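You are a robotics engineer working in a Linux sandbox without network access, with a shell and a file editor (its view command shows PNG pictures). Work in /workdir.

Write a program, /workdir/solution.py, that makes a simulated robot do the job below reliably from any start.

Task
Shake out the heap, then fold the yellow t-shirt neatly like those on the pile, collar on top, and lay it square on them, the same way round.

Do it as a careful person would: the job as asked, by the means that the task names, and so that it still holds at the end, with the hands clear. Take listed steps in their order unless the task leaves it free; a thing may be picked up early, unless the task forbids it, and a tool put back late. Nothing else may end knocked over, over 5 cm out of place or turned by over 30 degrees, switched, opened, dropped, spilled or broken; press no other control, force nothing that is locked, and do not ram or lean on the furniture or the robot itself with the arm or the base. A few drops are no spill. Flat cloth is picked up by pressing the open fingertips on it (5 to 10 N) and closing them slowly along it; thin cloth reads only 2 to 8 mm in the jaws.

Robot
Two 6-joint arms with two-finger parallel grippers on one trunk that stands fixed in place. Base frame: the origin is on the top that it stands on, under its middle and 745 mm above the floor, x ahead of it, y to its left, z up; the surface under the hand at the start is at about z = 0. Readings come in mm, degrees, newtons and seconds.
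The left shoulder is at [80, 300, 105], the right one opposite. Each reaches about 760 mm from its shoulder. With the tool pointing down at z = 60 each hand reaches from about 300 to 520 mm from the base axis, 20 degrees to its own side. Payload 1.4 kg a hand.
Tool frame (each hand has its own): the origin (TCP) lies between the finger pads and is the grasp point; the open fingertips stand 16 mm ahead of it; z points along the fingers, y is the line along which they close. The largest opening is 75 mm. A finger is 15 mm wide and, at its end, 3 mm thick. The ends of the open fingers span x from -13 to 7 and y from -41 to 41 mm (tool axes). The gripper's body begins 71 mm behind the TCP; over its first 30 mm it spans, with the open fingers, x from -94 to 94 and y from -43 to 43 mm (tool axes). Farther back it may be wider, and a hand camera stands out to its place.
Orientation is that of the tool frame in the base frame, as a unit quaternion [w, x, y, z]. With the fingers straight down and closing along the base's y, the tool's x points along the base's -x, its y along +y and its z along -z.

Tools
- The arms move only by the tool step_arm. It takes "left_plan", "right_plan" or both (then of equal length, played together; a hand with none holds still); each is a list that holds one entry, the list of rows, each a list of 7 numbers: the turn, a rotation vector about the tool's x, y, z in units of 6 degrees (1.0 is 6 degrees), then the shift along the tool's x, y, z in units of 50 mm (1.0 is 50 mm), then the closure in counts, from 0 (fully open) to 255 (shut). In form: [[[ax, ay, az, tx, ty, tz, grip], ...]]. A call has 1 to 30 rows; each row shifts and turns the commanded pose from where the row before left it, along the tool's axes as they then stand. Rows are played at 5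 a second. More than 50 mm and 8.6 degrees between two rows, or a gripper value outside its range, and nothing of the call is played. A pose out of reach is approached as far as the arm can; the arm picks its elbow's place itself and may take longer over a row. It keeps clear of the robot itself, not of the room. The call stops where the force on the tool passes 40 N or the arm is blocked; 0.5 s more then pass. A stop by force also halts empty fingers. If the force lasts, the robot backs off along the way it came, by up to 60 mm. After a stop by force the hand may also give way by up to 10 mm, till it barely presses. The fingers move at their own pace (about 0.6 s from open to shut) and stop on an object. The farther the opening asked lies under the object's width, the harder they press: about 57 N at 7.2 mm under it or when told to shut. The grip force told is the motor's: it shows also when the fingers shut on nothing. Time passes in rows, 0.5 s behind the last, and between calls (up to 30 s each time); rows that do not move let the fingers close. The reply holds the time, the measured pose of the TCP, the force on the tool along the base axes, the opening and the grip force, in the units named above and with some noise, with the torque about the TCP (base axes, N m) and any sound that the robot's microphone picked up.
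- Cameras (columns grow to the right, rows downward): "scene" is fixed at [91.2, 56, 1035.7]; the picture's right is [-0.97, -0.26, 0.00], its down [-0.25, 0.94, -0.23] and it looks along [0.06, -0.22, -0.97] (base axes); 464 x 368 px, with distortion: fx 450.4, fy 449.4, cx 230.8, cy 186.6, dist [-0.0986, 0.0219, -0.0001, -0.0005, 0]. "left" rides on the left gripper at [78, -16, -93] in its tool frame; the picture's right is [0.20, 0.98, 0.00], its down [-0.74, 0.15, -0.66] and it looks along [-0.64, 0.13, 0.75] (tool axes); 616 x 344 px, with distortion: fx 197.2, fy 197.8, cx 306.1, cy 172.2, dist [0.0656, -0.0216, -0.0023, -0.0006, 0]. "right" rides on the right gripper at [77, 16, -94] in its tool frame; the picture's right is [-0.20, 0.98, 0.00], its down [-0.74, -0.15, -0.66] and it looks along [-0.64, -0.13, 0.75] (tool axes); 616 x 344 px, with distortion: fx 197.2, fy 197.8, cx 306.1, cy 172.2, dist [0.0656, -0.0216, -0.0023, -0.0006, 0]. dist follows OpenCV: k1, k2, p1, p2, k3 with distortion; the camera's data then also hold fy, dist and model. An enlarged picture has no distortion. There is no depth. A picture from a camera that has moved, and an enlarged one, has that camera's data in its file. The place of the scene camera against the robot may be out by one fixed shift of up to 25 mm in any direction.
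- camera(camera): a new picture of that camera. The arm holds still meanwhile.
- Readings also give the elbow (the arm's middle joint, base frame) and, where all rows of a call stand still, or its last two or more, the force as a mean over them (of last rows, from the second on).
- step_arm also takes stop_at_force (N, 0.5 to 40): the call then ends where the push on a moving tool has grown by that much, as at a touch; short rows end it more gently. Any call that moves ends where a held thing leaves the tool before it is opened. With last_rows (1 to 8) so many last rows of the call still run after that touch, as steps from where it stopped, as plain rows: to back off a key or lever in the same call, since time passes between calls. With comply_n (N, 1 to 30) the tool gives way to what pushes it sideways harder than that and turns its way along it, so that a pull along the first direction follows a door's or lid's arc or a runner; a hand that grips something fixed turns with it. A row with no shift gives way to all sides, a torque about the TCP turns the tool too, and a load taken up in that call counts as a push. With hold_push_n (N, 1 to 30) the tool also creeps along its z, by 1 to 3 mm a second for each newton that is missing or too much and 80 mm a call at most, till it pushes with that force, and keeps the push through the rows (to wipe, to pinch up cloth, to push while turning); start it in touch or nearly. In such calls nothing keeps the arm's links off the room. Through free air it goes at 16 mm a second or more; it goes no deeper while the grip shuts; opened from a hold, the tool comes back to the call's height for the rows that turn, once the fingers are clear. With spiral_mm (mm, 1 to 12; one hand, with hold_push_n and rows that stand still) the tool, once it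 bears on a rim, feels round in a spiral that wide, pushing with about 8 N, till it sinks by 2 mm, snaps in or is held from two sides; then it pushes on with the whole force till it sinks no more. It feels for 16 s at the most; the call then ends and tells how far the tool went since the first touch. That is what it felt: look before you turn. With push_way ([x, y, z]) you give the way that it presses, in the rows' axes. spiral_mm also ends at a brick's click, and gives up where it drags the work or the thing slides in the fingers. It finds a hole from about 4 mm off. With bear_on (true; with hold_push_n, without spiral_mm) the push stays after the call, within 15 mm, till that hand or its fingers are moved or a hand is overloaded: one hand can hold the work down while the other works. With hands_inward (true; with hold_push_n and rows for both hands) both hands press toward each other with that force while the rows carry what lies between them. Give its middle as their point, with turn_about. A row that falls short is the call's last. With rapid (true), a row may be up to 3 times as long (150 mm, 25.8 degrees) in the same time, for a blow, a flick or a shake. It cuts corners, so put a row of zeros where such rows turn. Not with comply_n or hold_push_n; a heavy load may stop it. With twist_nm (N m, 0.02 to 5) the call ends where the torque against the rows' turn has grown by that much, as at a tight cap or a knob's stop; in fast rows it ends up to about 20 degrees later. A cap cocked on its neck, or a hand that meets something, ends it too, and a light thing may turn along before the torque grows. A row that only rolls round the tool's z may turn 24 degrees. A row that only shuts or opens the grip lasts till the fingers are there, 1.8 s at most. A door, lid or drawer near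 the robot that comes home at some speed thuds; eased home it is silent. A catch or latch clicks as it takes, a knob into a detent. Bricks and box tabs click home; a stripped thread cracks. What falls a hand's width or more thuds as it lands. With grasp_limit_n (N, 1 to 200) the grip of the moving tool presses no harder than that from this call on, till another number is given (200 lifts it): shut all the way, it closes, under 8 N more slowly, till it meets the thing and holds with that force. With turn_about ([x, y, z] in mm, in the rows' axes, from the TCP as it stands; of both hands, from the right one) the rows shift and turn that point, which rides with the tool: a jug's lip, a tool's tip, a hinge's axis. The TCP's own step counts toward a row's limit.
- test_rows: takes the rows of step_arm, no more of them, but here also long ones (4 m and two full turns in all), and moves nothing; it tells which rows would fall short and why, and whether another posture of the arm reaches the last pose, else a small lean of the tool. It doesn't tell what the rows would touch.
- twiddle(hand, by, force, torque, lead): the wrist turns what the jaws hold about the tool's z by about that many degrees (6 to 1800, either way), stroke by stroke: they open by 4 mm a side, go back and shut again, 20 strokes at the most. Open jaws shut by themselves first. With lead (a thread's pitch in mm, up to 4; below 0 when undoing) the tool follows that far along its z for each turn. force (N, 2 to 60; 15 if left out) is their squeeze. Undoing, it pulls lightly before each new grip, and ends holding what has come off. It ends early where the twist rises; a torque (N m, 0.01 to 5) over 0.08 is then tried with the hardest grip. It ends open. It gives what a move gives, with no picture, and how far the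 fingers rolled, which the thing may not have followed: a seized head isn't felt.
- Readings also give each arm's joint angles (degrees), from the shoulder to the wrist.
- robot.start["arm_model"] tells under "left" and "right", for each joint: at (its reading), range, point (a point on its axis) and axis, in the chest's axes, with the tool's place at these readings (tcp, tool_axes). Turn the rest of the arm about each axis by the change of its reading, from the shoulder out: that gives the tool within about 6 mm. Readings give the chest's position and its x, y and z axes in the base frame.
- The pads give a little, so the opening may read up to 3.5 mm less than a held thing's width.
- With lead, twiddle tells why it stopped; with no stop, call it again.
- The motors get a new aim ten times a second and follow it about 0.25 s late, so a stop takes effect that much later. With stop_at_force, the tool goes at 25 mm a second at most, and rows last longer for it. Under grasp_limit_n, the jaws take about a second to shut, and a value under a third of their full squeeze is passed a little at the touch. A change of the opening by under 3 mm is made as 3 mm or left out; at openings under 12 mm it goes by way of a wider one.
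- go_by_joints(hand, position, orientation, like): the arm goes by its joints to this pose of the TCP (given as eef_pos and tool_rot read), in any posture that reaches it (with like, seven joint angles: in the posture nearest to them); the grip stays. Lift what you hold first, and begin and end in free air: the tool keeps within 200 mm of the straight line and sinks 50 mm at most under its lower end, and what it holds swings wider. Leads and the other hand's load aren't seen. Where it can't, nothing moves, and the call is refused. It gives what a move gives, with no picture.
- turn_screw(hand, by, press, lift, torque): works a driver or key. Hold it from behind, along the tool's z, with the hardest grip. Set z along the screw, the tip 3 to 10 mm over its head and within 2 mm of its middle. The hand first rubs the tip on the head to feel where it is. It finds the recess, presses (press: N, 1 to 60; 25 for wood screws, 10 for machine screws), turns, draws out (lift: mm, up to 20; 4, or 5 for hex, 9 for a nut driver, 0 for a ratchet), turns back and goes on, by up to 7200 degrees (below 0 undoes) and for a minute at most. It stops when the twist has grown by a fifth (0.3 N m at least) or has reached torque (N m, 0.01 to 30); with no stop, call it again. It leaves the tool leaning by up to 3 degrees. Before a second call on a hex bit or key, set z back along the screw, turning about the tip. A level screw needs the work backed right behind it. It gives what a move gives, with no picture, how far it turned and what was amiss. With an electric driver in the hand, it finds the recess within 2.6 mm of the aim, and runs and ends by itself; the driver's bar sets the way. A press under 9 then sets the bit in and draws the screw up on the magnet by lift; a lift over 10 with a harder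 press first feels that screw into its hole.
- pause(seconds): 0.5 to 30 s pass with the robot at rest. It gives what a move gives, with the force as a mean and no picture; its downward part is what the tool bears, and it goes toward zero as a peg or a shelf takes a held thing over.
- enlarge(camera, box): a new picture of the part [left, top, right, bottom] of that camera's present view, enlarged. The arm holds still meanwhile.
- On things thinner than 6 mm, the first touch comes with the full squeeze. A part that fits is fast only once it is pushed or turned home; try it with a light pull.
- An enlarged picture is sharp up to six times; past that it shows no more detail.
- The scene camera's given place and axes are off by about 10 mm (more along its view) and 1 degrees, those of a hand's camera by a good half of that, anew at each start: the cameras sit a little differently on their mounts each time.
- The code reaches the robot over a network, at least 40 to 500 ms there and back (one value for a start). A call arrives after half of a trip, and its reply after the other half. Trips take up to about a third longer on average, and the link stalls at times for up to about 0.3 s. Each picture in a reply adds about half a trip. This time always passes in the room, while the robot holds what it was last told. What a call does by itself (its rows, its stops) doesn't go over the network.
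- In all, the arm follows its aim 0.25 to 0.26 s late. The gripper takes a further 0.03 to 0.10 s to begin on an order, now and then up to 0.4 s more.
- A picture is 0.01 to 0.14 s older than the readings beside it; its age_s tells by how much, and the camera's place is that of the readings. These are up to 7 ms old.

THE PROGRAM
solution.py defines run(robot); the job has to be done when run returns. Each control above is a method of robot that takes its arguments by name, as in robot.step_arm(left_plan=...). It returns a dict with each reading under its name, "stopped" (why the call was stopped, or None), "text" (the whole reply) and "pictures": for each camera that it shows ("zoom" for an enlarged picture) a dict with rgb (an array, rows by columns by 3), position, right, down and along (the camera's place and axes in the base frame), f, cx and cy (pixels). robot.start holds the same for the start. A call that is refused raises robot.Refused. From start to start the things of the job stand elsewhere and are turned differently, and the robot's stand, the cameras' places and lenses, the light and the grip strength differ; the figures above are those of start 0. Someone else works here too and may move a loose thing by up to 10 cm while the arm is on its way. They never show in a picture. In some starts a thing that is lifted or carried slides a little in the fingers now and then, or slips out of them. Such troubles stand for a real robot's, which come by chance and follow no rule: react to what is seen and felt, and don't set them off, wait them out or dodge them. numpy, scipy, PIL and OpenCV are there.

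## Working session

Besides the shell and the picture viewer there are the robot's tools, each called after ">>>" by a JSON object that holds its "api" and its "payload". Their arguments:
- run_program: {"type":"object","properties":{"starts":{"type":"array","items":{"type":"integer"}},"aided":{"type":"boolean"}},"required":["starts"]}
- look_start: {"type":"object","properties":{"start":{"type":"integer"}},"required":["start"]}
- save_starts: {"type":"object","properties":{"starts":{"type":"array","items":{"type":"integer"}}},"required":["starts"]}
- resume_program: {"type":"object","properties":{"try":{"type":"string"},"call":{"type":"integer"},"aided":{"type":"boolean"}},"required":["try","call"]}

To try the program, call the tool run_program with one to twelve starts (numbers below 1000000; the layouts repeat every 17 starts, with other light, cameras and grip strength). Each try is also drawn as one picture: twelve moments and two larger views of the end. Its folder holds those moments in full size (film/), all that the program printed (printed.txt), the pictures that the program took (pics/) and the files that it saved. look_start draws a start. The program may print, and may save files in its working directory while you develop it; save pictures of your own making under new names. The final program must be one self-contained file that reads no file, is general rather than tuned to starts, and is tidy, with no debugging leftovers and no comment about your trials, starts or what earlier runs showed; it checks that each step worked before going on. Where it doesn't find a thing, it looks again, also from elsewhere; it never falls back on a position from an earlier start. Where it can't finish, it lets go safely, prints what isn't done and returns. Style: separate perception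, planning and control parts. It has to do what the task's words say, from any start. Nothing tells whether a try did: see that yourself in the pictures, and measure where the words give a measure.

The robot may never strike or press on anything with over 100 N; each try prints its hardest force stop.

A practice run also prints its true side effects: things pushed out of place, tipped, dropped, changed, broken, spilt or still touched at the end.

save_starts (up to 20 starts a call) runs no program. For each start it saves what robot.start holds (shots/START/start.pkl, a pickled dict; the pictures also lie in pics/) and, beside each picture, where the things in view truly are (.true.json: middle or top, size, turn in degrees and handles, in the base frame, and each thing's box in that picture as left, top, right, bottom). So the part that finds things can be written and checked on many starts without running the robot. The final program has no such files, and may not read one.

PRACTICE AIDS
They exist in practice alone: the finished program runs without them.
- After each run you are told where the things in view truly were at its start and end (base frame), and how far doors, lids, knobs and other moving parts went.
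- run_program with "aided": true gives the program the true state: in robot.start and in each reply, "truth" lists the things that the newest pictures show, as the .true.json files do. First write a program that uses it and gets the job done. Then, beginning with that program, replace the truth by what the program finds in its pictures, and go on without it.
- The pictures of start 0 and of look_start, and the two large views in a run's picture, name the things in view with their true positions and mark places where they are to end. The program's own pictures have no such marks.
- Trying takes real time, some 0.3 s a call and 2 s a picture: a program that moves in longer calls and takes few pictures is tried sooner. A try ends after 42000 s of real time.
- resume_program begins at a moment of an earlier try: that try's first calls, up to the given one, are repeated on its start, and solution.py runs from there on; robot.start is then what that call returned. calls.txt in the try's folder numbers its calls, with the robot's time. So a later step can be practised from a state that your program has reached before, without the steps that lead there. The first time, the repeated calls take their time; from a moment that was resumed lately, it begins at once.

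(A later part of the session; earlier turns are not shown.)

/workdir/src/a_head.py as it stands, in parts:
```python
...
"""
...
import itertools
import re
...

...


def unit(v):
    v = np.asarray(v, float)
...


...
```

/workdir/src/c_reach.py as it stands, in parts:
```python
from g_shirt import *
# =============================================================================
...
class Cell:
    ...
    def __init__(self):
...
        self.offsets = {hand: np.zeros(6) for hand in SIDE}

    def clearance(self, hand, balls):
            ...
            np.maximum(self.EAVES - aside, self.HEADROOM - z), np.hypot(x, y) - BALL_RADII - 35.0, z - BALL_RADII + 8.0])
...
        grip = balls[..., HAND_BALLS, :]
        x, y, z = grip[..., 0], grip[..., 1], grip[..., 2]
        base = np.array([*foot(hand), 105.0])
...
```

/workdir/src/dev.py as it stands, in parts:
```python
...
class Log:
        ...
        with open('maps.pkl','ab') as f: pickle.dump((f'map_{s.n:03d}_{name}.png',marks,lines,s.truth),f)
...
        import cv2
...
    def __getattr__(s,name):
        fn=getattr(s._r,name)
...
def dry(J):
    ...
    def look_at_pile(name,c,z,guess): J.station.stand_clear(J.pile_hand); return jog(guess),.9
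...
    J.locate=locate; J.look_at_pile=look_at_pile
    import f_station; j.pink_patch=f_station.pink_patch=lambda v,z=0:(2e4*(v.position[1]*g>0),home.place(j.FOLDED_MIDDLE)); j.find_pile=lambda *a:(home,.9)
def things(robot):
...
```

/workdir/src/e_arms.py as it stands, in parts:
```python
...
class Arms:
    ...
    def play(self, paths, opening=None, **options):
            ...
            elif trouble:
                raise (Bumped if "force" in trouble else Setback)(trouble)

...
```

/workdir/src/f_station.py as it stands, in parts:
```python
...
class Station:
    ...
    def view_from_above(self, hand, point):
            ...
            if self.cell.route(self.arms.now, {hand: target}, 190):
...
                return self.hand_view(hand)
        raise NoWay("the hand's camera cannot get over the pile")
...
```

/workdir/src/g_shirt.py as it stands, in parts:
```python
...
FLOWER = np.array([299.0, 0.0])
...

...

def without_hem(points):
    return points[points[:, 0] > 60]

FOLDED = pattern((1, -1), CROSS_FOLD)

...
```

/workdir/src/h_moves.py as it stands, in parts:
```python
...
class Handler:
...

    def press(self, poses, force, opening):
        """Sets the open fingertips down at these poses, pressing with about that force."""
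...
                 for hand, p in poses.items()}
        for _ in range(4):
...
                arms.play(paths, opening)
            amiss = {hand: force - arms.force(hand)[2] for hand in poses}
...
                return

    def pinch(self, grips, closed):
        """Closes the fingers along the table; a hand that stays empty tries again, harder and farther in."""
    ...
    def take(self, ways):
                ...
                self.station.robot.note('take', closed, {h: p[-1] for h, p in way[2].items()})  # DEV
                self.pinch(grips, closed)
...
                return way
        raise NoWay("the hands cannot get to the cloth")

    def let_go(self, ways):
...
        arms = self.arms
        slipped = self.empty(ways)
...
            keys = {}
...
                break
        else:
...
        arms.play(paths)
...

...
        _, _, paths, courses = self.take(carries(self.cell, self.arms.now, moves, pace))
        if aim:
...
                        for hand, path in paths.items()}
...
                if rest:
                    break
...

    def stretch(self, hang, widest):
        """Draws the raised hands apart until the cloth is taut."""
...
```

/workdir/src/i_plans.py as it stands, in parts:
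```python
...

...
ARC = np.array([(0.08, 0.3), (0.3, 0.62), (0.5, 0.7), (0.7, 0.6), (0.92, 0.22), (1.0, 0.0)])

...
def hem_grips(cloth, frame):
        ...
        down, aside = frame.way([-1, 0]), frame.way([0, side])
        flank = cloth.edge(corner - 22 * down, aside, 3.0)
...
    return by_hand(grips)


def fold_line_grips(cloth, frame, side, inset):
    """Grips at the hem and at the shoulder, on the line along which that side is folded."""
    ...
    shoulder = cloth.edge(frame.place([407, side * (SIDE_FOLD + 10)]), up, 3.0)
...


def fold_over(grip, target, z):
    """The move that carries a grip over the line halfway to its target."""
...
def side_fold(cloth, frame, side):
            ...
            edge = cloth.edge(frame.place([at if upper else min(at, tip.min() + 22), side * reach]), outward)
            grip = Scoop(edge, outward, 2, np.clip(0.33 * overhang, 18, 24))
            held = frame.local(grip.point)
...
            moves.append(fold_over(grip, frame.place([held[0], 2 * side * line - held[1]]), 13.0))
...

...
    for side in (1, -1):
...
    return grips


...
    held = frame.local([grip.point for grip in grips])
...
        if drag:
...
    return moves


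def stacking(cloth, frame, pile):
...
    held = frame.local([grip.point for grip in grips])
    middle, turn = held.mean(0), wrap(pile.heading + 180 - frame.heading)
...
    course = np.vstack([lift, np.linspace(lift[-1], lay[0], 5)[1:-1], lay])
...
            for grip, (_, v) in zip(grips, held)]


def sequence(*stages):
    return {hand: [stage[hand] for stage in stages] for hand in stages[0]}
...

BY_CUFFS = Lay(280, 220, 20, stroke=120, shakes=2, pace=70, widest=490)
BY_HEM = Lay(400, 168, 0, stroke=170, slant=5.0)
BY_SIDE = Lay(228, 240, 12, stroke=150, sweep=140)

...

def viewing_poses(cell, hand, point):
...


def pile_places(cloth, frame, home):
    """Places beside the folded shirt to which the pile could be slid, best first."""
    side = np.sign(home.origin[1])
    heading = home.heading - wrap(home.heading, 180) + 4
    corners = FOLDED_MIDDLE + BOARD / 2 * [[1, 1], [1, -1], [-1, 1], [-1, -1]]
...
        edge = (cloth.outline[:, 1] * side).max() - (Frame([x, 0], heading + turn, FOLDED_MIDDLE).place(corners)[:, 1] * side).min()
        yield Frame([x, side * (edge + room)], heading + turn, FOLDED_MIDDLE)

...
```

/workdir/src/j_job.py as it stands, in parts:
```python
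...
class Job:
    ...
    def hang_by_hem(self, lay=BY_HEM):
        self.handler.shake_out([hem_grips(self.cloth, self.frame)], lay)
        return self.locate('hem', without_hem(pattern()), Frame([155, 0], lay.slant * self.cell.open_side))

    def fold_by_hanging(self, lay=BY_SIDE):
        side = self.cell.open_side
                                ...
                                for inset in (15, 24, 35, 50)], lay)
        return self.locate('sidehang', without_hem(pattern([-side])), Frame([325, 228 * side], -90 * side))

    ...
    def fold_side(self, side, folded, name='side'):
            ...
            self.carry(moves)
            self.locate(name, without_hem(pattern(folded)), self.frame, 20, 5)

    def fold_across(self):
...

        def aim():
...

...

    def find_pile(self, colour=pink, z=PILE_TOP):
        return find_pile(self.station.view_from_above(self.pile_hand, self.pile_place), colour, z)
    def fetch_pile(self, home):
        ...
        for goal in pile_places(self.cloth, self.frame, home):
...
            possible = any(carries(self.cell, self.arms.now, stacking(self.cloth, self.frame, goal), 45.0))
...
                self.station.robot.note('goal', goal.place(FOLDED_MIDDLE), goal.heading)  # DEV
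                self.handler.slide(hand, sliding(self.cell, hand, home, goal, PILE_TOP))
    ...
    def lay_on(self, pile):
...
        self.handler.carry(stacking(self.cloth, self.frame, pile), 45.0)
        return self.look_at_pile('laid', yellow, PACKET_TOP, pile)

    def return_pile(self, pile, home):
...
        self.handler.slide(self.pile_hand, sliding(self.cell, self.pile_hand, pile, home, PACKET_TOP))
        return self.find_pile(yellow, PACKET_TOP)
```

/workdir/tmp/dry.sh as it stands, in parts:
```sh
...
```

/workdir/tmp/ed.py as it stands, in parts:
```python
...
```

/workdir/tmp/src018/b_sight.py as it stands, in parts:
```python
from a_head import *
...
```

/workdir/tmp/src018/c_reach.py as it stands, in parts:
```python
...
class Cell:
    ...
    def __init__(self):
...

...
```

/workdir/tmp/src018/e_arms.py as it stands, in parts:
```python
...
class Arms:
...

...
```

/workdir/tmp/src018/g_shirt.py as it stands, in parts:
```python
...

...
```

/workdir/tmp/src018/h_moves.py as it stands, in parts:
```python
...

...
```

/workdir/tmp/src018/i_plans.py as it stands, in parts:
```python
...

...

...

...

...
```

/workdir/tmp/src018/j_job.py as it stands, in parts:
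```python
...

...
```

View /workdir/tmp/a.png

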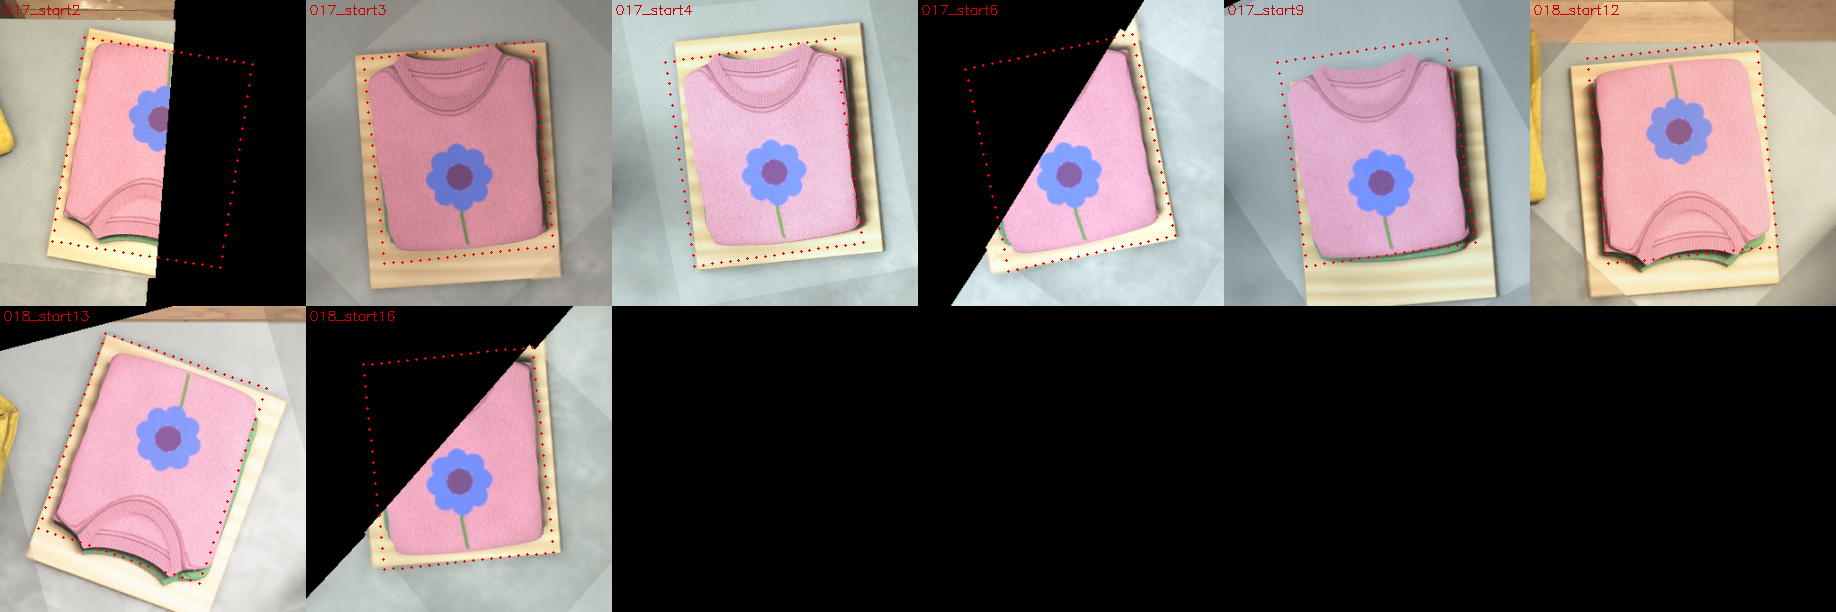

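```bash
cd /workdir && cp -r src tmp/src018 && cat > tmp/p1.py <<'E'
import sys; sys.path.insert(0,'/workdir/tmp')
from ed import *
part('i_plans','CORNER_INSET, END_DEPTH','ARC =','''CORNER_INSET, OVERHANG, STROKE_ROOM = 20.0, 13.0, 25.0
TABLE_DEPTH = 480.0
V = dict(release='A', z=6)  # DEV
''')
part('i_plans',"        if V['hem'] == 1:",'def fold_line_grips','''        flank = cloth.edge(corner - 22 * down, aside, 3.0)
        grips.append(Scoop(cloth.edge(flank - 12 * aside, down, 3.0), down, 2, 18.0, (9 * side, -27 * side)))
    return by_hand(grips)


''')
part('i_plans',"    return (Grip(hem + 12 * up",'def fold_over','''    return Scoop(hem, -up, 2, 20.0), Grip(shoulder - inset * up, frame.way([-0.35, side]))


''')
sub('i_plans',"line = min(SIDE_FOLD + 5, side * held[1] - 18) if upper else SIDE_FOLD - 11","line = min(SIDE_FOLD + 2, side * held[1] - 18) if upper else SIDE_FOLD - 6")
sub('i_plans',"np.clip(0.5 * overhang, 18, 30))","np.clip(0.33 * overhang, 18, 24))")
part('i_plans','def end_grips','def sequence','''def end_grips(cloth, frame, end, way, layers, depth, slack):
    """Grips at both corners of the folded shirt's end that lies at about u = `end` and faces `way` (1, -1) along u."""
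    grips, outward = [], frame.way([way, 0])
    for side in (1, -1):
        flank = frame.local(cloth.edge(frame.place([end - 35 * way, side * SIDE_FOLD]), frame.way([0, side])))[1]
        v = side * (np.clip(side * flank, SIDE_FOLD - 12, SIDE_FOLD + 12) - CORNER_INSET)
        grips.append(Scoop(cloth.edge(frame.place([end, v]), outward), outward, layers, depth, side * way * np.array([-27, slack])))
    return grips


def cross_fold(cloth, frame, drag):
    """The moves that lay the hem over to the shoulders; lifting it high first draws the shirt nearer by about `drag`."""
    grips, moves = end_grips(cloth, frame, 0.0, -1, 4, 24.0, 63), []
    held = frame.local([grip.point for grip in grips])
    for grip, (u, v) in zip(grips, held):
        target = np.array([SHOULDER - u, 1.04 * (v - held[:, 1].mean())])
        course = fold_over(grip, frame.place(target), 19.0)[1]
        if drag:
            top = np.interp(drag, [0, 30, 85, 130], [120, 150, 200, 235])
            lift = [(*frame.place([u + ahead, v]), share * top) for ahead, share in ((14, 0.35), (26, 0.7), (34, 1.0))]
            course = np.vstack([lift, course[2:] - [*(drag * frame.way([1, 0])), 0]])
        moves.append((grip, course))
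    return moves


def stacking(cloth, frame, pile):
    """The moves that lift the folded shirt by its shoulders and hem and lay it on the pile, its other face up."""
    grips = end_grips(cloth, frame, SHOULDER, 1, 7, V['depth'], 45)
    held = frame.local([grip.point for grip in grips])
    middle, turn = held.mean(0), wrap(pile.heading + 180 - frame.heading)
    lift = [(*frame.place(middle - [back, 0]), z, 0) for back, z in ((8, 35), (55, 125), (90, 255))]
    lay = [(*pile.place([middle[0] - 4 - back, 0]), PILE_TOP + z, turn)
           for back, z in ((205, 205), (200, 160), (125, 105), (50, 52), (0, 22))]
    course = np.vstack([lift, np.linspace(lift[-1], lay[0], 5)[1:-1], lay])
    return [(grip, course + [(*turned([0, 1.02 * (v - middle[1])], frame.heading + angle), 0, 0) for angle in course[:, 3]])
            for grip, (_, v) in zip(grips, held)]


''')
sub('g_shirt',"SIDE_FOLD, CROSS_FOLD, PILE_TOP = 94.0, 210.0, 50.0","SIDE_FOLD, CROSS_FOLD, SHOULDER, PILE_TOP = 94.0, 210.0, 420.0, 50.0")
sub('i_plans',"BY_CUFFS = Lay(280, 210,","BY_CUFFS = Lay(280, 220,")
sub('i_plans',"BY_HEM = Lay(400, 178,","BY_HEM = Lay(400, 168,")
sub('i_plans',"BY_SIDE = Lay(228, 240, 25,","BY_SIDE = Lay(228, 240, 12,")
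part('i_plans','def viewing_poses','def pile_places','''def viewing_poses(cell, hand, point):
    """Poses in which the hand's camera has the whole pile in view beyond the fingertips, the steepest view first."""
    heading = bearing(point - foot(hand))
    grid = np.reshape(np.meshgrid(range(-150, 101, 50), range(-150, 151, 50), (230, 290, 350), range(-90, 91, 45),
                                  range(0, 61, 15), range(-30, 31, 15)), (6, -1)).T
    poses = np.c_[point + turned(grid[:, :2], heading), grid[:, 2], heading + grid[:, 3], turned(grid[:, 4:], heading)]
    poses = poses[cell.strain(hand, poses) < 0.2]
    rim = np.c_[point + PILE_RADIUS * direction(np.arange(0, 360, 45)).T, np.full(8, PILE_TOP)]
    sights = rim - cell.obstacle(hand, poses)[0][:, None, CAMERA_BALL]
    x, y, z = np.moveaxis(sights @ tool_axes(poses), -1, 0)
    down, aside = np.degrees(np.arctan2(0.2 * SIDE[hand] * y - x, z)), np.degrees(np.arctan2(abs(y), np.hypot(x, z)))
    beyond = np.maximum.reduce([2 * (2 - down), down - 42, aside - 44, 0 * down]).max(1)
    middle = sights.mean(1)
    return poses[np.argsort(np.hypot(*middle[:, :2].T) / -middle[:, 2] + beyond / 8)][:30:3]


''')
sub('i_plans',"side * max(edge + 22, 240)]","side * (edge + room)]")
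sub('i_plans',"for x, turn in itertools.product((390, 415, 365), (0, 12, -12, 24)):","for turn, x, room in itertools.product((0, 15, -15), (375, 400, 345), (25, 60)):")
sub('i_plans',"wrap(home.heading, 180) + 6","wrap(home.heading, 180) + 4")
sub('f_station',"self.travel({hand: target}, 190, {hand: OPEN})\n                return self.hand_view","self.travel({hand: target}, 190, {hand: 0.0})\n                return self.hand_view")
sub('c_reach',"        self.open_side = 0.0\n","        self.open_side, self.pile = 0.0, None\n")
sub('c_reach',"        grip = balls[..., HAND_BALLS, :]\n","""        if self.pile:
            beside = np.maximum(abs(self.pile.local(balls[..., :2]) - FOLDED_MIDDLE) - FOLDED_SIZE / 2, 0)
            room = np.minimum(room, np.hypot(np.linalg.norm(beside, axis=-1), np.maximum(z - PILE_TOP, 0)) - BALL_RADII + 4.0)
        grip = balls[..., HAND_BALLS, :]
""")
sub('c_reach',"from a_head import *","from g_shirt import *")
sub('g_shirt',"FOLDED_MIDDLE = np.array([(CROSS_FOLD + LENGTH) / 2, 0.0])","FOLDED_MIDDLE, FOLDED_SIZE = np.array([(CROSS_FOLD + LENGTH) / 2, 0.0]), np.array([LENGTH - CROSS_FOLD, 2 * SIDE_FOLD])")
part('h_moves','    def press(','    def pinch(','''    def press(self, poses, force, opening):
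        """Sets the open fingertips down at these poses, pressing with about that force."""
        arms, stiff = self.arms, {hand: stiffness(hand, p) for hand, p in poses.items()}
        paths = {hand: np.vstack([arms.now[hand], (arms.now[hand] + p) / 2, p + np.c_[[15, 7, 4 - force / stiff[hand]]] * UP])
                 for hand, p in poses.items()}
        for _ in range(4):
            with contextlib.suppress(Bumped):
                arms.play(paths, opening)
            amiss = {hand: force - arms.force(hand)[2] for hand in poses}
            paths = {hand: arms.now[hand] - np.c_[[0, min(0.8 * lack / stiff[hand], 6)]] * UP
                     for hand, lack in amiss.items() if not -10 < lack < 4}
            if not paths:
                return

''')
sub('a_head',"import itertools","import contextlib\nimport itertools")
sub('a_head',"def unit(v):",'''class Bumped(Setback):
    """A move was stopped by force."""


def unit(v):''')
sub('e_arms',"                raise Setback(trouble)","                raise (Bumped if \"force\" in trouble else Setback)(trouble)")
part('h_moves','    def roll_out(','    def stretch(','''    def let_go(self, ways):
        """Opens the fingers so that only the one on the given side moves, which lets the cloth fall that way, and lifts them."""
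        arms = self.arms
        slipped = self.empty(ways)
        self.station.robot.probe('held', ways, True)  # DEV
        rise, stroke = {'A': (1, 0), 'B': (6, 28), 'C': (1, 22)}[V['release']]
        for opening in (48, 34, 20, 8):
            keys = {}
            for hand, way in ways.items():
                closing = tool_axes(arms.now[hand])[:, 1]
                ahead = np.r_[np.sign(closing[:2] @ way) * closing[:2], np.zeros(4)]
                opened = arms.now[hand] + opening / 2 * (ahead + abs(closing[2]) * UP) + rise * UP
                keys[hand] = opened + np.c_[[0, stroke, stroke + 12]] * opening / 48 * ahead + np.c_[[0, 0.5, 45]] * UP
            paths = self.cell.rows({**arms.now, **{hand: way[0] for hand, way in keys.items()}},
                                   {hand: way[1 + (not stroke):] for hand, way in keys.items()}, (), 22.0, 20.0)
            if paths and self.cell.worst_strain(arms.now, {hand: np.array([arms.now[hand], way[0]]) for hand, way in keys.items()}) < 1.3:
                break
        else:
            paths = {hand: way[0] + np.c_[[0, 12, 25]] * UP for hand, way in keys.items()}
        arms.play({hand: np.linspace(arms.now[hand], way[0], 4) for hand, way in keys.items()},
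                  {hand: max(opening, 30) * np.array([0.4, 0.75, 1.0]) + arms.gap(hand) for hand in ways})
        self.station.robot.note('opened', opening, slipped)  # DEV
        self.station.robot.probe('opened', ways)  # DEV
        arms.play(paths)
        self.station.robot.probe('off', ways)  # DEV

    def carry(self, moves, pace=40.0, aim=None):
        """Makes one move, or two at once; `aim`, called where they are highest, tells by how much to shift their end."""
        _, _, paths, courses = self.take(carries(self.cell, self.arms.now, moves, pace))
        if aim:
            top = sum(tips_of(path)[:, 2] for path in paths.values()).argmax() + 1
            self.arms.play({hand: path[:top] for hand, path in paths.items()})
            self.station.robot.probe('top', paths)  # DEV
            shift = np.r_[aim(), np.zeros(4)]
            for share in (1.0, 0.5, 0.0):
                rest = {hand: path[top:] + np.c_[np.minimum(np.linspace(0.3, 2, len(path) - top), 1)] * share * shift
                        for hand, path in paths.items()}
                rest = self.cell.rows(self.arms.now, rest, (), 1.5 * pace, 20)
                if rest:
                    break
            paths = rest or {hand: path[top - 1:] for hand, path in paths.items()}
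        self.arms.play(paths)
        self.let_go({hand: unit(course[-1, :2] - course[-2, :2]) for hand, course in courses.items()})

''')
sub('h_moves',"                self.pinch(grips, closed)\n","                self.pinch(grips, closed)\n                self.station.robot.probe('pinched', closed)  # DEV\n")
part('j_job','    def smooth_hem','    def fold_by_hanging','')
part('j_job','    def fold_across','    def find_pile','''    def fold_across(self):
        drag = max(self.frame.place([[SHOULDER, SIDE_FOLD], [SHOULDER, -SIDE_FOLD]])[:, 0].max() - TABLE_DEPTH, 0)
        expected = Frame(self.frame.place([-drag, 0]), self.frame.heading)

        def aim():
            cloth = self.station.look(); collar = FOLDED[FOLDED[:, 0] > 325]
            self.frame, fit = match(cloth, collar, expected, 50, 0)
            self.station.robot.show('aim', cloth.rgb, [], [cloth.outline, self.frame.place(collar)])  # DEV
            self.station.robot.note('aim', drag, fit, self.frame.place([SHOULDER, 0]) - expected.place([SHOULDER, 0]))  # DEV
            return (self.frame.place([SHOULDER, 0]) - expected.place([SHOULDER, 0])) * (fit > 0.6)

        self.handler.carry(cross_fold(self.cloth, self.frame, drag), 45.0, aim)
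        return self.locate('half', FOLDED, expected, 50, 10)

''')
sub('j_job',"            if any(carries(","            self.cell.pile = goal\n            possible = any(carries(")
sub('j_job',"stacking(self.cloth, self.frame, goal), 45.0)):\n","stacking(self.cloth, self.frame, goal), 45.0))\n            self.cell.pile = None\n            if possible:\n")
sub('j_job',"        self.handler.carry(stacking(self.cloth, self.frame, pile), 45.0)\n","        self.cell.pile = pile\n        self.handler.carry(stacking(self.cloth, self.frame, pile), 45.0)\n")
sub('j_job',"    def return_pile(self, pile, home):\n","    def return_pile(self, pile, home):\n        self.cell.pile = None\n")
sub('dev',"    def __getattr__(s,name):",'''    probing=False
    def probe(s,name,hands,scene=False):
        if not s.probing: return
        import cv2
        for h in hands:
            im=s.camera(camera=h)['pictures'][h]['rgb']; cv2.imwrite(f'probe_{s.stage}_{name}_{h}.jpg',im[...,::-1])
        if scene: s.scene_probe(name)
    def __getattr__(s,name):''')
sub('dev',"    J.locate=locate;","    J.station.robot.scene_probe=lambda n:0; real=j.match; j.match=lambda c,p,guess,*a:(jog(guess),.9)\n    J.locate=locate;")
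E
python tmp/p1.py && cat > solution.py <<'E'
import sys; sys.path.insert(0,'/workdir/src')
from j_job import *
from dev import *
@guarded
def run(robot):
    s=start_no(); J=Job(robot)
    def scene_probe(name):
        robot.show('p'+robot.stage,TableMap([J.station.scene()]).rgb)
    robot.scene_probe=scene_probe; dry(J)
    V['release'],V['depth']={0:('A',38),1:('B',38),2:('C',38),5:('A',30),8:('B',30),12:('C',30),3:('A',38),4:('B',38),6:('C',38),7:('A',30),10:('B',30),16:('C',30)}.get(s%17,('A',38))
    robot.note('variant',V)
    J.prepare(); g=J.cell.open_side; robot.keep('state',J.cell.offsets,J.station.correction)
    J.open_heap(); robot.probing=True; robot.stage='1'; fit=J.hang_by_hem()
    if fit<.45: return
    robot.stage='2'
    if J.cloth.flower is not None: J.fold_by_hanging(); robot.stage='3'; J.fold_side(g,(1,-1))
    else: J.fold_side(g,[g]); robot.stage='3'; J.fold_side(-g,(1,-1))
    robot.probing=False
    for side in (g,-g): J.fold_side(side,(1,-1),'tuck')
    robot.probing=True; robot.stage='4'
    J.fold_across()
    home,fit=J.find_pile(); robot.note('home',home.place(FOLDED_MIDDLE),home.heading,fit,things(robot))
    pile=J.fetch_pile(home); robot.note(things(robot)); robot.stage='5'
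    try: J.lay_on(pile); robot.note(things(robot))
    except NoWay as e: robot.note('NoWay',e)
    end,fit=J.return_pile(pile,home); robot.note('end',end.place(FOLDED_MIDDLE),end.heading,fit,things(robot))
E
bash tmp/dry.sh 0 1 2 5 8 12 3 4 6 7 10 16; grep -h "goal\|NoWay\|opened [0-3]" tmp/f_start{0,1,2,5,8,12,3,4,6,7,10,16}/log.txt | cut -c1-120
```

```text
0 sim 137.4 cpu 7.4 ['# calib setback right 320 -130', 'File "/workdir/solution.py", line 21, in run', 'ValueError: operands could not be broadcast together with shapes (4,4) (3,)']
1 sim 147.8 cpu 11.9 ['# calib setback right 320 -130', 'File "/workdir/solution.py", line 21, in run', 'ValueError: operands could not be broadcast together with shapes (4,4) (3,)']
2 sim 128.2 cpu 8.9 ['File "/workdir/solution.py", line 21, in run', 'ValueError: operands could not be broadcast together with shapes (4,4) (3,)']
5 sim 136.6 cpu 6.7 ['File "/workdir/solution.py", line 21, in run', 'ValueError: operands could not be broadcast together with shapes (4,4) (3,)']
8 sim 143.0 cpu 8.5 ['# calib setback left 430 110', 'File "/workdir/solution.py", line 21, in run', 'ValueError: operands could not be broadcast together with shapes (4,4) (3,)']
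12 sim 151.6 cpu 11.3 ['File "/workdir/solution.py", line 21, in run', 'ValueError: operands could not be broadcast together with shapes (4,4) (3,)']
3 sim 203.6 cpu 7.2 []
4 sim 217.4 cpu 9.7 []
6 sim 200.8 cpu 9.5 []
7 sim 193.8 cpu 9.1 []
10 sim 210.6 cpu 10.2 []
16 sim 206.0 cpu 9.7 []
# opened 34 []
# opened 34 []
# opened 20 []
# opened 34 []
# opened 20 []
# opened 34 []
# opened 34 []
# opened 20 []
# opened 34 []
# opened 20 []
# goal [375.  166.1] 4.0
# opened 34 []
# goal [375.  166.1] 4.0
# goal [375.  179.1] 4.0
# goal [375.  174.1] 4.0
# opened 34 []
# opened 34 []
# goal [375.  169.1] 4.0
# opened 34 []
# opened 20 []
# goal [375.  167.1] 4.0
```

```bash
cd /workdir && python - <<'E'
import sys; sys.path.insert(0,'/workdir/tmp')
from ed import *
sub('i_plans',"share * top) for ahead","share * top, 0) for ahead")
sub('i_plans',"frame.way([1, 0])), 0]])","frame.way([1, 0])), 0, 0]])")
E
bash tmp/dry.sh 0 1 2 5 8 12; for s in 0 1 2 5 8 12 3 4; do echo == $s; grep -h "goal\|NoWay\|opened\|take\|one by" tmp/f_start$s/log.txt | sed 's/array//g; s/  */ /g' | cut -c1-250; done | head -80
```

```text
0 sim 203.0 cpu 10.1 ['# calib setback right 320 -130']
1 sim 214.4 cpu 15.3 ['# calib setback right 320 -130']
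2 sim 191.8 cpu 11.8 []
5 sim 197.2 cpu 10.0 []
8 sim 208.2 cpu 11.7 ['# calib setback left 430 110']
12 sim 216.2 cpu 14.7 []
== 0
# take {'left': ([211.5, 46.6, 16.7, 11. , -27.5, -5.4]), 'right': ([ 278.8, -125.1, 16.9, 68.8, 7.2, 18.6])} {'left': ([549.6, -33.6, 457.8, -13.9, 109.1, 10.9]), 'right': ([ 549.4, -219.6, 456.8, 43.9, 98.1, 16.1])}
# opened 34 []
# take {'left': ([460.5, 112.5, 16.9, -88.4, -1.8, -20.1]), 'right': ([ 468.2, -192.4, 16.8, 82.6, -0.8, 12.2])} {'left': ([550. , 105.1, 454.2, -52.1, 91.3, 48.6]), 'right': ([ 549.5, -205.1, 454.2, 81. , 97.6, 18.9])}
# opened 48 []
# take {'left': ([ 167.2, -147.1, 16.3, 4.9, -4.2, 2. ]), 'right': ([ 444.2, -236.9, 16.9, -4.1, 20.1, 1. ])} {'right': ([462. , -18.6, 29. , -4.1, 13.3, 17.1]), 'left': ([176.5, -47. , 29.8, -4.1, -12. , 0.9])}
# opened 48 []
# take {'left': ([479.4, 178.8, 16.8, -4.4, 11.8, -3.3]), 'right': ([194.9, 126.7, 16.7, 139.6, -22.9, 16.3])} {'left': ([456. , -43.2, 29.2, -4.4, 35.9, -2.8]), 'right': ([180. , 25.6, 28.8, 139.6, 3.8, 23. ])}
# opened 48 []
# take {'left': ([ 185.1, 76.1, 16.1, -103.4, -3.7, -36.1]), 'right': ([172.9, -88. , 16.9, 103.6, -0. , 20.6])} {'left': ([456.9, 56.4, 35.7, -94.4, -2.2, -27.9]), 'right': ([ 444.5, -111.5, 35.9, 94.6, -1.6, 19.9])}
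# opened 48 []
# goal [ 375. -269.1] 184.0
# take {'left': ([442.6, 53.5, 16. , -85.6, -5.6, -36.5]), 'right': ([ 430.7, -104.9, 16.6, 67.4, -3.1, 14.3])} {'left': ([ 311.9, -182.7, 87.7, -86.3, 21.8, -26.7]), 'right': ([ 324.1, -344.6, 88.7, 66.7, 11.1, 25.7])}
# opened 48 []
== 1
# take {'left': ([187.8, -17.3, 16.9, 7. , -19.9, -2.4]), 'right': ([ 241.7, -195.5, 16.9, 61.2, 9.6, 17.5])} {'left': ([549.6, -33.6, 457.8, -12.8, 109.1, 11.4]), 'right': ([ 549.4, -219.6, 457. , 41.4, 98.1, 16.1])}
# opened 34 []
# take {'left': ([464.6, 117.7, 16.9, -89.2, -2.1, -20. ]), 'right': ([ 468.2, -187.1, 16.8, 81.8, -0.7, 12.2])} {'left': ([550. , 105.1, 454.2, -52.1, 91.3, 48.6]), 'right': ([ 549.5, -205. , 454.2, 81. , 97.6, 18.9])}
# opened 48 []
# take {'left': ([ 157.2, -136.2, 16.3, 5.1, -4.2, 2. ]), 'right': ([ 436.8, -225.7, 16.8, -3.9, 12.1, 1.6])} {'right': ([451.7, -6.4, 29. , -3.9, 13.2, 17.1]), 'left': ([166. , -36.9, 29.8, -12.9, -11.7, 2.7])}
# opened 48 []
# take {'left': ([462.7, 191.8, 16.8, -3.7, 11.8, -3.2]), 'right': ([181.5, 135.8, 16.2, 149.3, -32.2, 16.3])} {'left': ([444.2, -30.3, 29.7, -12.7, 27.3, -6.2]), 'right': ([168.9, 31.5, 28.7, 140.3, -8.8, 33.3])}
# opened 48 []
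# take {'left': ([ 171.1, 81.7, 16.9, -102.4, 0.4, -20.6]), 'right': ([165.1, -82. , 16.1, 113.6, -10. , 34.9])} {'left': ([456.7, 69.3, 35.7, -93.4, -1.7, -27.9]), 'right': ([447.3, -98.6, 35.9, 95.6, -1.9, 19.9])}
# opened 48 []
# goal [ 375. -256.1] 184.0
# take {'left': ([445.4, 66.4, 16. , -84.6, -5. , -36.6]), 'right': ([435.1, -91.7, 16.6, 59.4, -1.1, 14.6])} {'left': ([ 300.2, -180.7, 87.2, -77. , 27.6, -30.6]), 'right': ([ 313.7, -342.2, 88.7, 58. , 14.8, 23.8])}
# opened 48 []
== 2
# take {'left': ([189.9, 131.5, 16.7, -0.9, -28. , 0.5]), 'right': ([242.8, -63.5, 16.9, 70.7, 6.6, 18.9])} {'left': ([549.6, -31.3, 457.8, -19. , 109.3, 11.7]), 'right': ([ 549.4, -221.9, 456.3, 52.6, 98.2, 21.7])}
# opened 48 []
# take {'left': ([466.9, 101.3, 16.9, -82. , 0.4, -20.1]), 'right': ([ 462.6, -203.5, 16.8, 89. , -2.2, 12. ])} {'left': ([550. , 105.1, 454.2, -52.1, 91.3, 48.6]), 'right': ([ 549.5, -205. , 454.2, 81. , 97.6, 18.9])}
# opened 20 []
# take {'left': ([ 151.5, -134.6, 16.3, 6.9, -4.3, 1.9]), 'right': ([ 433. , -215.1, 16.8, -2.1, 12.1, 2. ])} {'right': ([441.3, 3.6, 29. , -2.1, 12.7, 17.5]), 'left': ([157.3, -35.1, 29.8, -11.1, -11.8, 2.3])}
# opened 48 []
# take {'left': ([451.1, 202.9, 16.3, -2. , 3.9, -2.5]), 'right': ([168.3, 138. , 16.2, 151. , -32.7, 15.4])} {'left': ([441.3, -16.6, 29. , -2. , 11.4, -18.4]), 'right': ([162.2, 38.1, 29.7, 142. , -22.1, 17.2])}
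# opened 48 []
# take {'left': ([ 160. , 87.2, 16.9, -110.2, -2.4, -20.4]), 'right': ([156.8, -77.5, 16.1, 114.8, -10.8, 34.7])} {'left': ([ 458.2, 82.5, 35.2, -101.2, -7. , -35.3]), 'right': ([447.2, -87.8, 35. , 114.8, 11.3, 18.5])}
# opened 48 []
# goal [ 375. -244.1] 184.0
# take {'left': ([446.3, 76.4, 16. , -92.5, -9.9, -35.6]), 'right': ([436.7, -81.4, 16.6, 60.5, -1.4, 14.6])} {'left': ([ 306.7, -181.7, 87.7, -83.9, 22.9, -25.7]), 'right': ([ 324.6, -341.7, 88.7, 60.1, 14. , 24.3])}
# opened 48 []
== 5
# take {'left': ([168.3, 199.6, 16.7, 4.3, -27.9, -2.1]), 'right': ([215.7, 7.1, 16.8, 62.6, 5.5, 10.7])} {'left': ([549.6, -32.6, 457.8, -12.3, 109.2, 11.8]), 'right': ([ 549.4, -220.6, 456.7, 46. , 98.1, 15.9])}
# opened 34 []
# take {'left': ([458.7, 96.2, 16.9, -90.6, -2.6, -20. ]), 'right': ([ 455.6, -208.6, 16.8, 89.4, -2.3, 12. ])} {'left': ([550. , 105.1, 454.2, -52.1, 91.3, 48.6]), 'right': ([ 549.5, -205. , 454.2, 81. , 97.6, 18.9])}
# opened 20 []
# take {'left': ([ 168.4, -131.8, 16.3, -4.7, -3.8, 2.7]), 'right': ([ 444.5, -224.9, 16.9, -4.7, 20.1, 0.7])} {'right': ([464.8, -6.1, 29. , -4.7, 13.4, 17. ]), 'left': ([176.6, -31.9, 29.3, -22.7, -3.7, 1.5])}
# opened 48 []
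# take {'left': ([477.4, 189. , 16.8, -4.4, 11.8, -3.3]), 'right': ([194. , 137.3, 16.7, 139.6, -22.9, 16.3])} {'left': ([456.6, -30.6, 29.7, -13.4, 27.2, -6.5]), 'right': ([180.9, 34.4, 28.9, 139.6, -2.3, 28.2])}
# opened 48 []
# take {'left': ([ 191.7, 89.6, 16.1, -113. , -9.6, -35. ]), 'right': ([174.8, -71.8, 16.7, 85. , 5.8, 11.5])} {'left': ([457. , 67.9, 35.7, -95. , -2.4, -27.9]), 'right': ([442.2, -99.9, 35.9, 85. , 1.7, 19.9])}
# opened 48 []
# goal [ 375. -259.1] 184.0
# take {'left': ([449.9, 62.9, 16. , -86.5, -6.2, -36.4]), 'right': ([435.1, -94.6, 16.6, 66.5, -2.9, 14.4])} {'left': ([ 297. , -180.8, 87.7, -87.8, 21.1, -27.2]), 'right': ([ 305.1, -342.3, 88.7, 65.2, 11.7, 25.4])}
# opened 48 []
== 8
# take {'left': ([227. , 138.2, 16.7, 14.1, -27.2, -6.8]), 'right': ([313.5, -38.5, 16.8, 75.9, 2.9, 11.6])} {'left': ([549.6, -33.1, 457.8, -14.8, 109.2, 11.1]), 'right': ([ 549.4, -220.1, 456.7, 47. , 98.1, 16. ])}
# opened 34 []
# take {'left': ([458. , 86. , 16.9, -93.4, -3.6, -19.8]), 'right': ([ 440.6, -215.6, 16.3, 86.6, -2.2, 4.1])} {'left': ([550. , 105.1, 454.2, -52.1, 91.3, 48.6]), 'right': ([ 549.5, -204.5, 454.2, 81. , 97.6, 19. ])}
# opened 34 []
# take {'left': ([ 168. , -151.8, 16.2, -149.5, -32.2, -16.2]), 'right': ([ 440.6, -253.8, 16.3, -5.5, 4.2, 2. ])} {'right': ([459.4, -35.4, 29. , -5.5, 13.7, 16.8]), 'left': ([ 177.6, -54.4, 28.9, -131.5, -32. , -9.1])}
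# opened 48 []
# take {'left': ([474.2, 163.9, 16.8, -5. , 11.7, -3.4]), 'right': ([189.3, 115.2, 16.7, 148. , -25. , 12.8])} {'left': ([448.6, -59. , 29.2, -5. , 35.9, -3.1]), 'right': ([174.4, 11.4, 28.9, 139. , -2. , 28.2])}
# opened 48 []
# take {'left': ([ 184.7, 66. , 16.1, -113. , -9.7, -35. ]), 'right': ([169.4, -98.2, 16.9, 103. , 0.2, 20.6])} {'left': ([ 453.9, 42.7, 35.1, -113. , 8.7, -25.4]), 'right': ([ 443.9, -126.8, 35.7, 103. , -6.3, 27.3])}
# opened 48 []
# goal [ 375. -279.1] 184.0
# take {'left': ([451.3, 43.8, 16. , -85.3, -5.4, -36.6]), 'right': ([ 440.3, -115.7, 16.6, 67.7, -3.2, 14.3])} {'left': ([ 291.5, -206.9, 87.2, -76.1, 28.1, -30.1]), 'right': ([ 303.2, -369.9, 87.2, 67.9, 32.1, 25.8])}
# opened 48 []
== 12
# take {'left': ([213.3, 151.6, 16.7, 4.4, -27.9, -2.1]), 'right': ([255.8, -45.6, 16.8, 61.1, 5.8, 10.5])} {'left': ([549.5, -31.1, 457.8, -10.5, 109.3, 16.3]), 'right': ([ 549.4, -222.2, 456.7, 46.2, 98.2, 15.6])}
# opened 20 []
# take {'left': ([458. , 120.3, 16.8, -79.1, -0.1, -12.2]), 'right': ([ 467.9, -182.5, 16.8, 82.9, -0.9, 12.2])} {'left': ([550. , 105.1, 454.2, -52.1, 91.3, 48.6]), 'right': ([ 549.5, -205.2, 454.2, 81. , 97.6, 18.9])}
# opened 34 []
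# take {'left': ([ 160.2, -115.9, 16.8, -8. , 12.2, 0.7]), 'right': ([ 431.9, -225.3, 16.2, -8. , 36. , -2.6])} {'right': ([468.7, -8.5, 29. , -8. , 14.4, 16.2]), 'left': ([180.6, -18.6, 29.8, -17. , -11.5, 3.5])}
# opened 48 []
# take {'left': ([490.8, 184.5, 16.9, -8.1, 19.5, -5.2]), 'right': ([206.3, 150.1, 16.7, 135.9, -21.8, 17.7])} {'left': ([457.8, -34.6, 29.7, -17.1, 26.8, -8.2]), 'right': ([186.7, 47.7, 28.7, 126.9, -0.8, 34.4])}
# opened 48 []
# take {'left': ([ 198.8, 100.7, 16.1, -115.8, -11.4, -34.5]), 'right': ([173.5, -59.9, 16.7, 82.2, 6.4, 11.2])} {'left': ([456.7, 66.4, 35.7, -97.8, -3.8, -27.7]), 'right': ([ 433.9, -100.9, 35.9, 82.2, 2.7, 19.8])}
```

```bash
cd /workdir && python - <<'E'
import sys,re; sys.path.insert(0,'/workdir/tmp')
from ed import *
sub('i_plans',"Lay(400, 168,","Lay(400, 175,")
sub('h_moves',"stroke + 12]]","stroke + 6]]")
sub('j_job',"without_hem(pattern())","pattern()")
sub('j_job',"without_hem(pattern([-side]))","pattern([-side])")
sub('j_job',"without_hem(pattern(folded))","pattern(folded)")
part('g_shirt','def without_hem','FOLDED = ','')
E
bash tmp/dry.sh 0 5 3 16; grep -h "opened" tmp/f_start{0,5,3,16}/log.txt | tr '\n' ' '
```

```text
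0 sim 202.2 cpu 10.8 ['# calib setback right 320 -130']
5 sim 197.2 cpu 10.4 []
3 sim 203.2 cpu 7.4 []
16 sim 204.4 cpu 10.8 []
# opened 34 [] # opened 48 [] # opened 48 [] # opened 48 [] # opened 48 [] # opened 48 [] # opened 34 [] # opened 48 [] # opened 48 [] # opened 48 [] # opened 48 [] # opened 48 [] # opened 48 [] # opened 34 [] # opened 48 [] # opened 48 [] # opened 48 [] # opened 48 [] # opened 48 [] # opened 34 [] # opened 48 [] # opened 48 [] # opened 48 [] # opened 48 [] 
```

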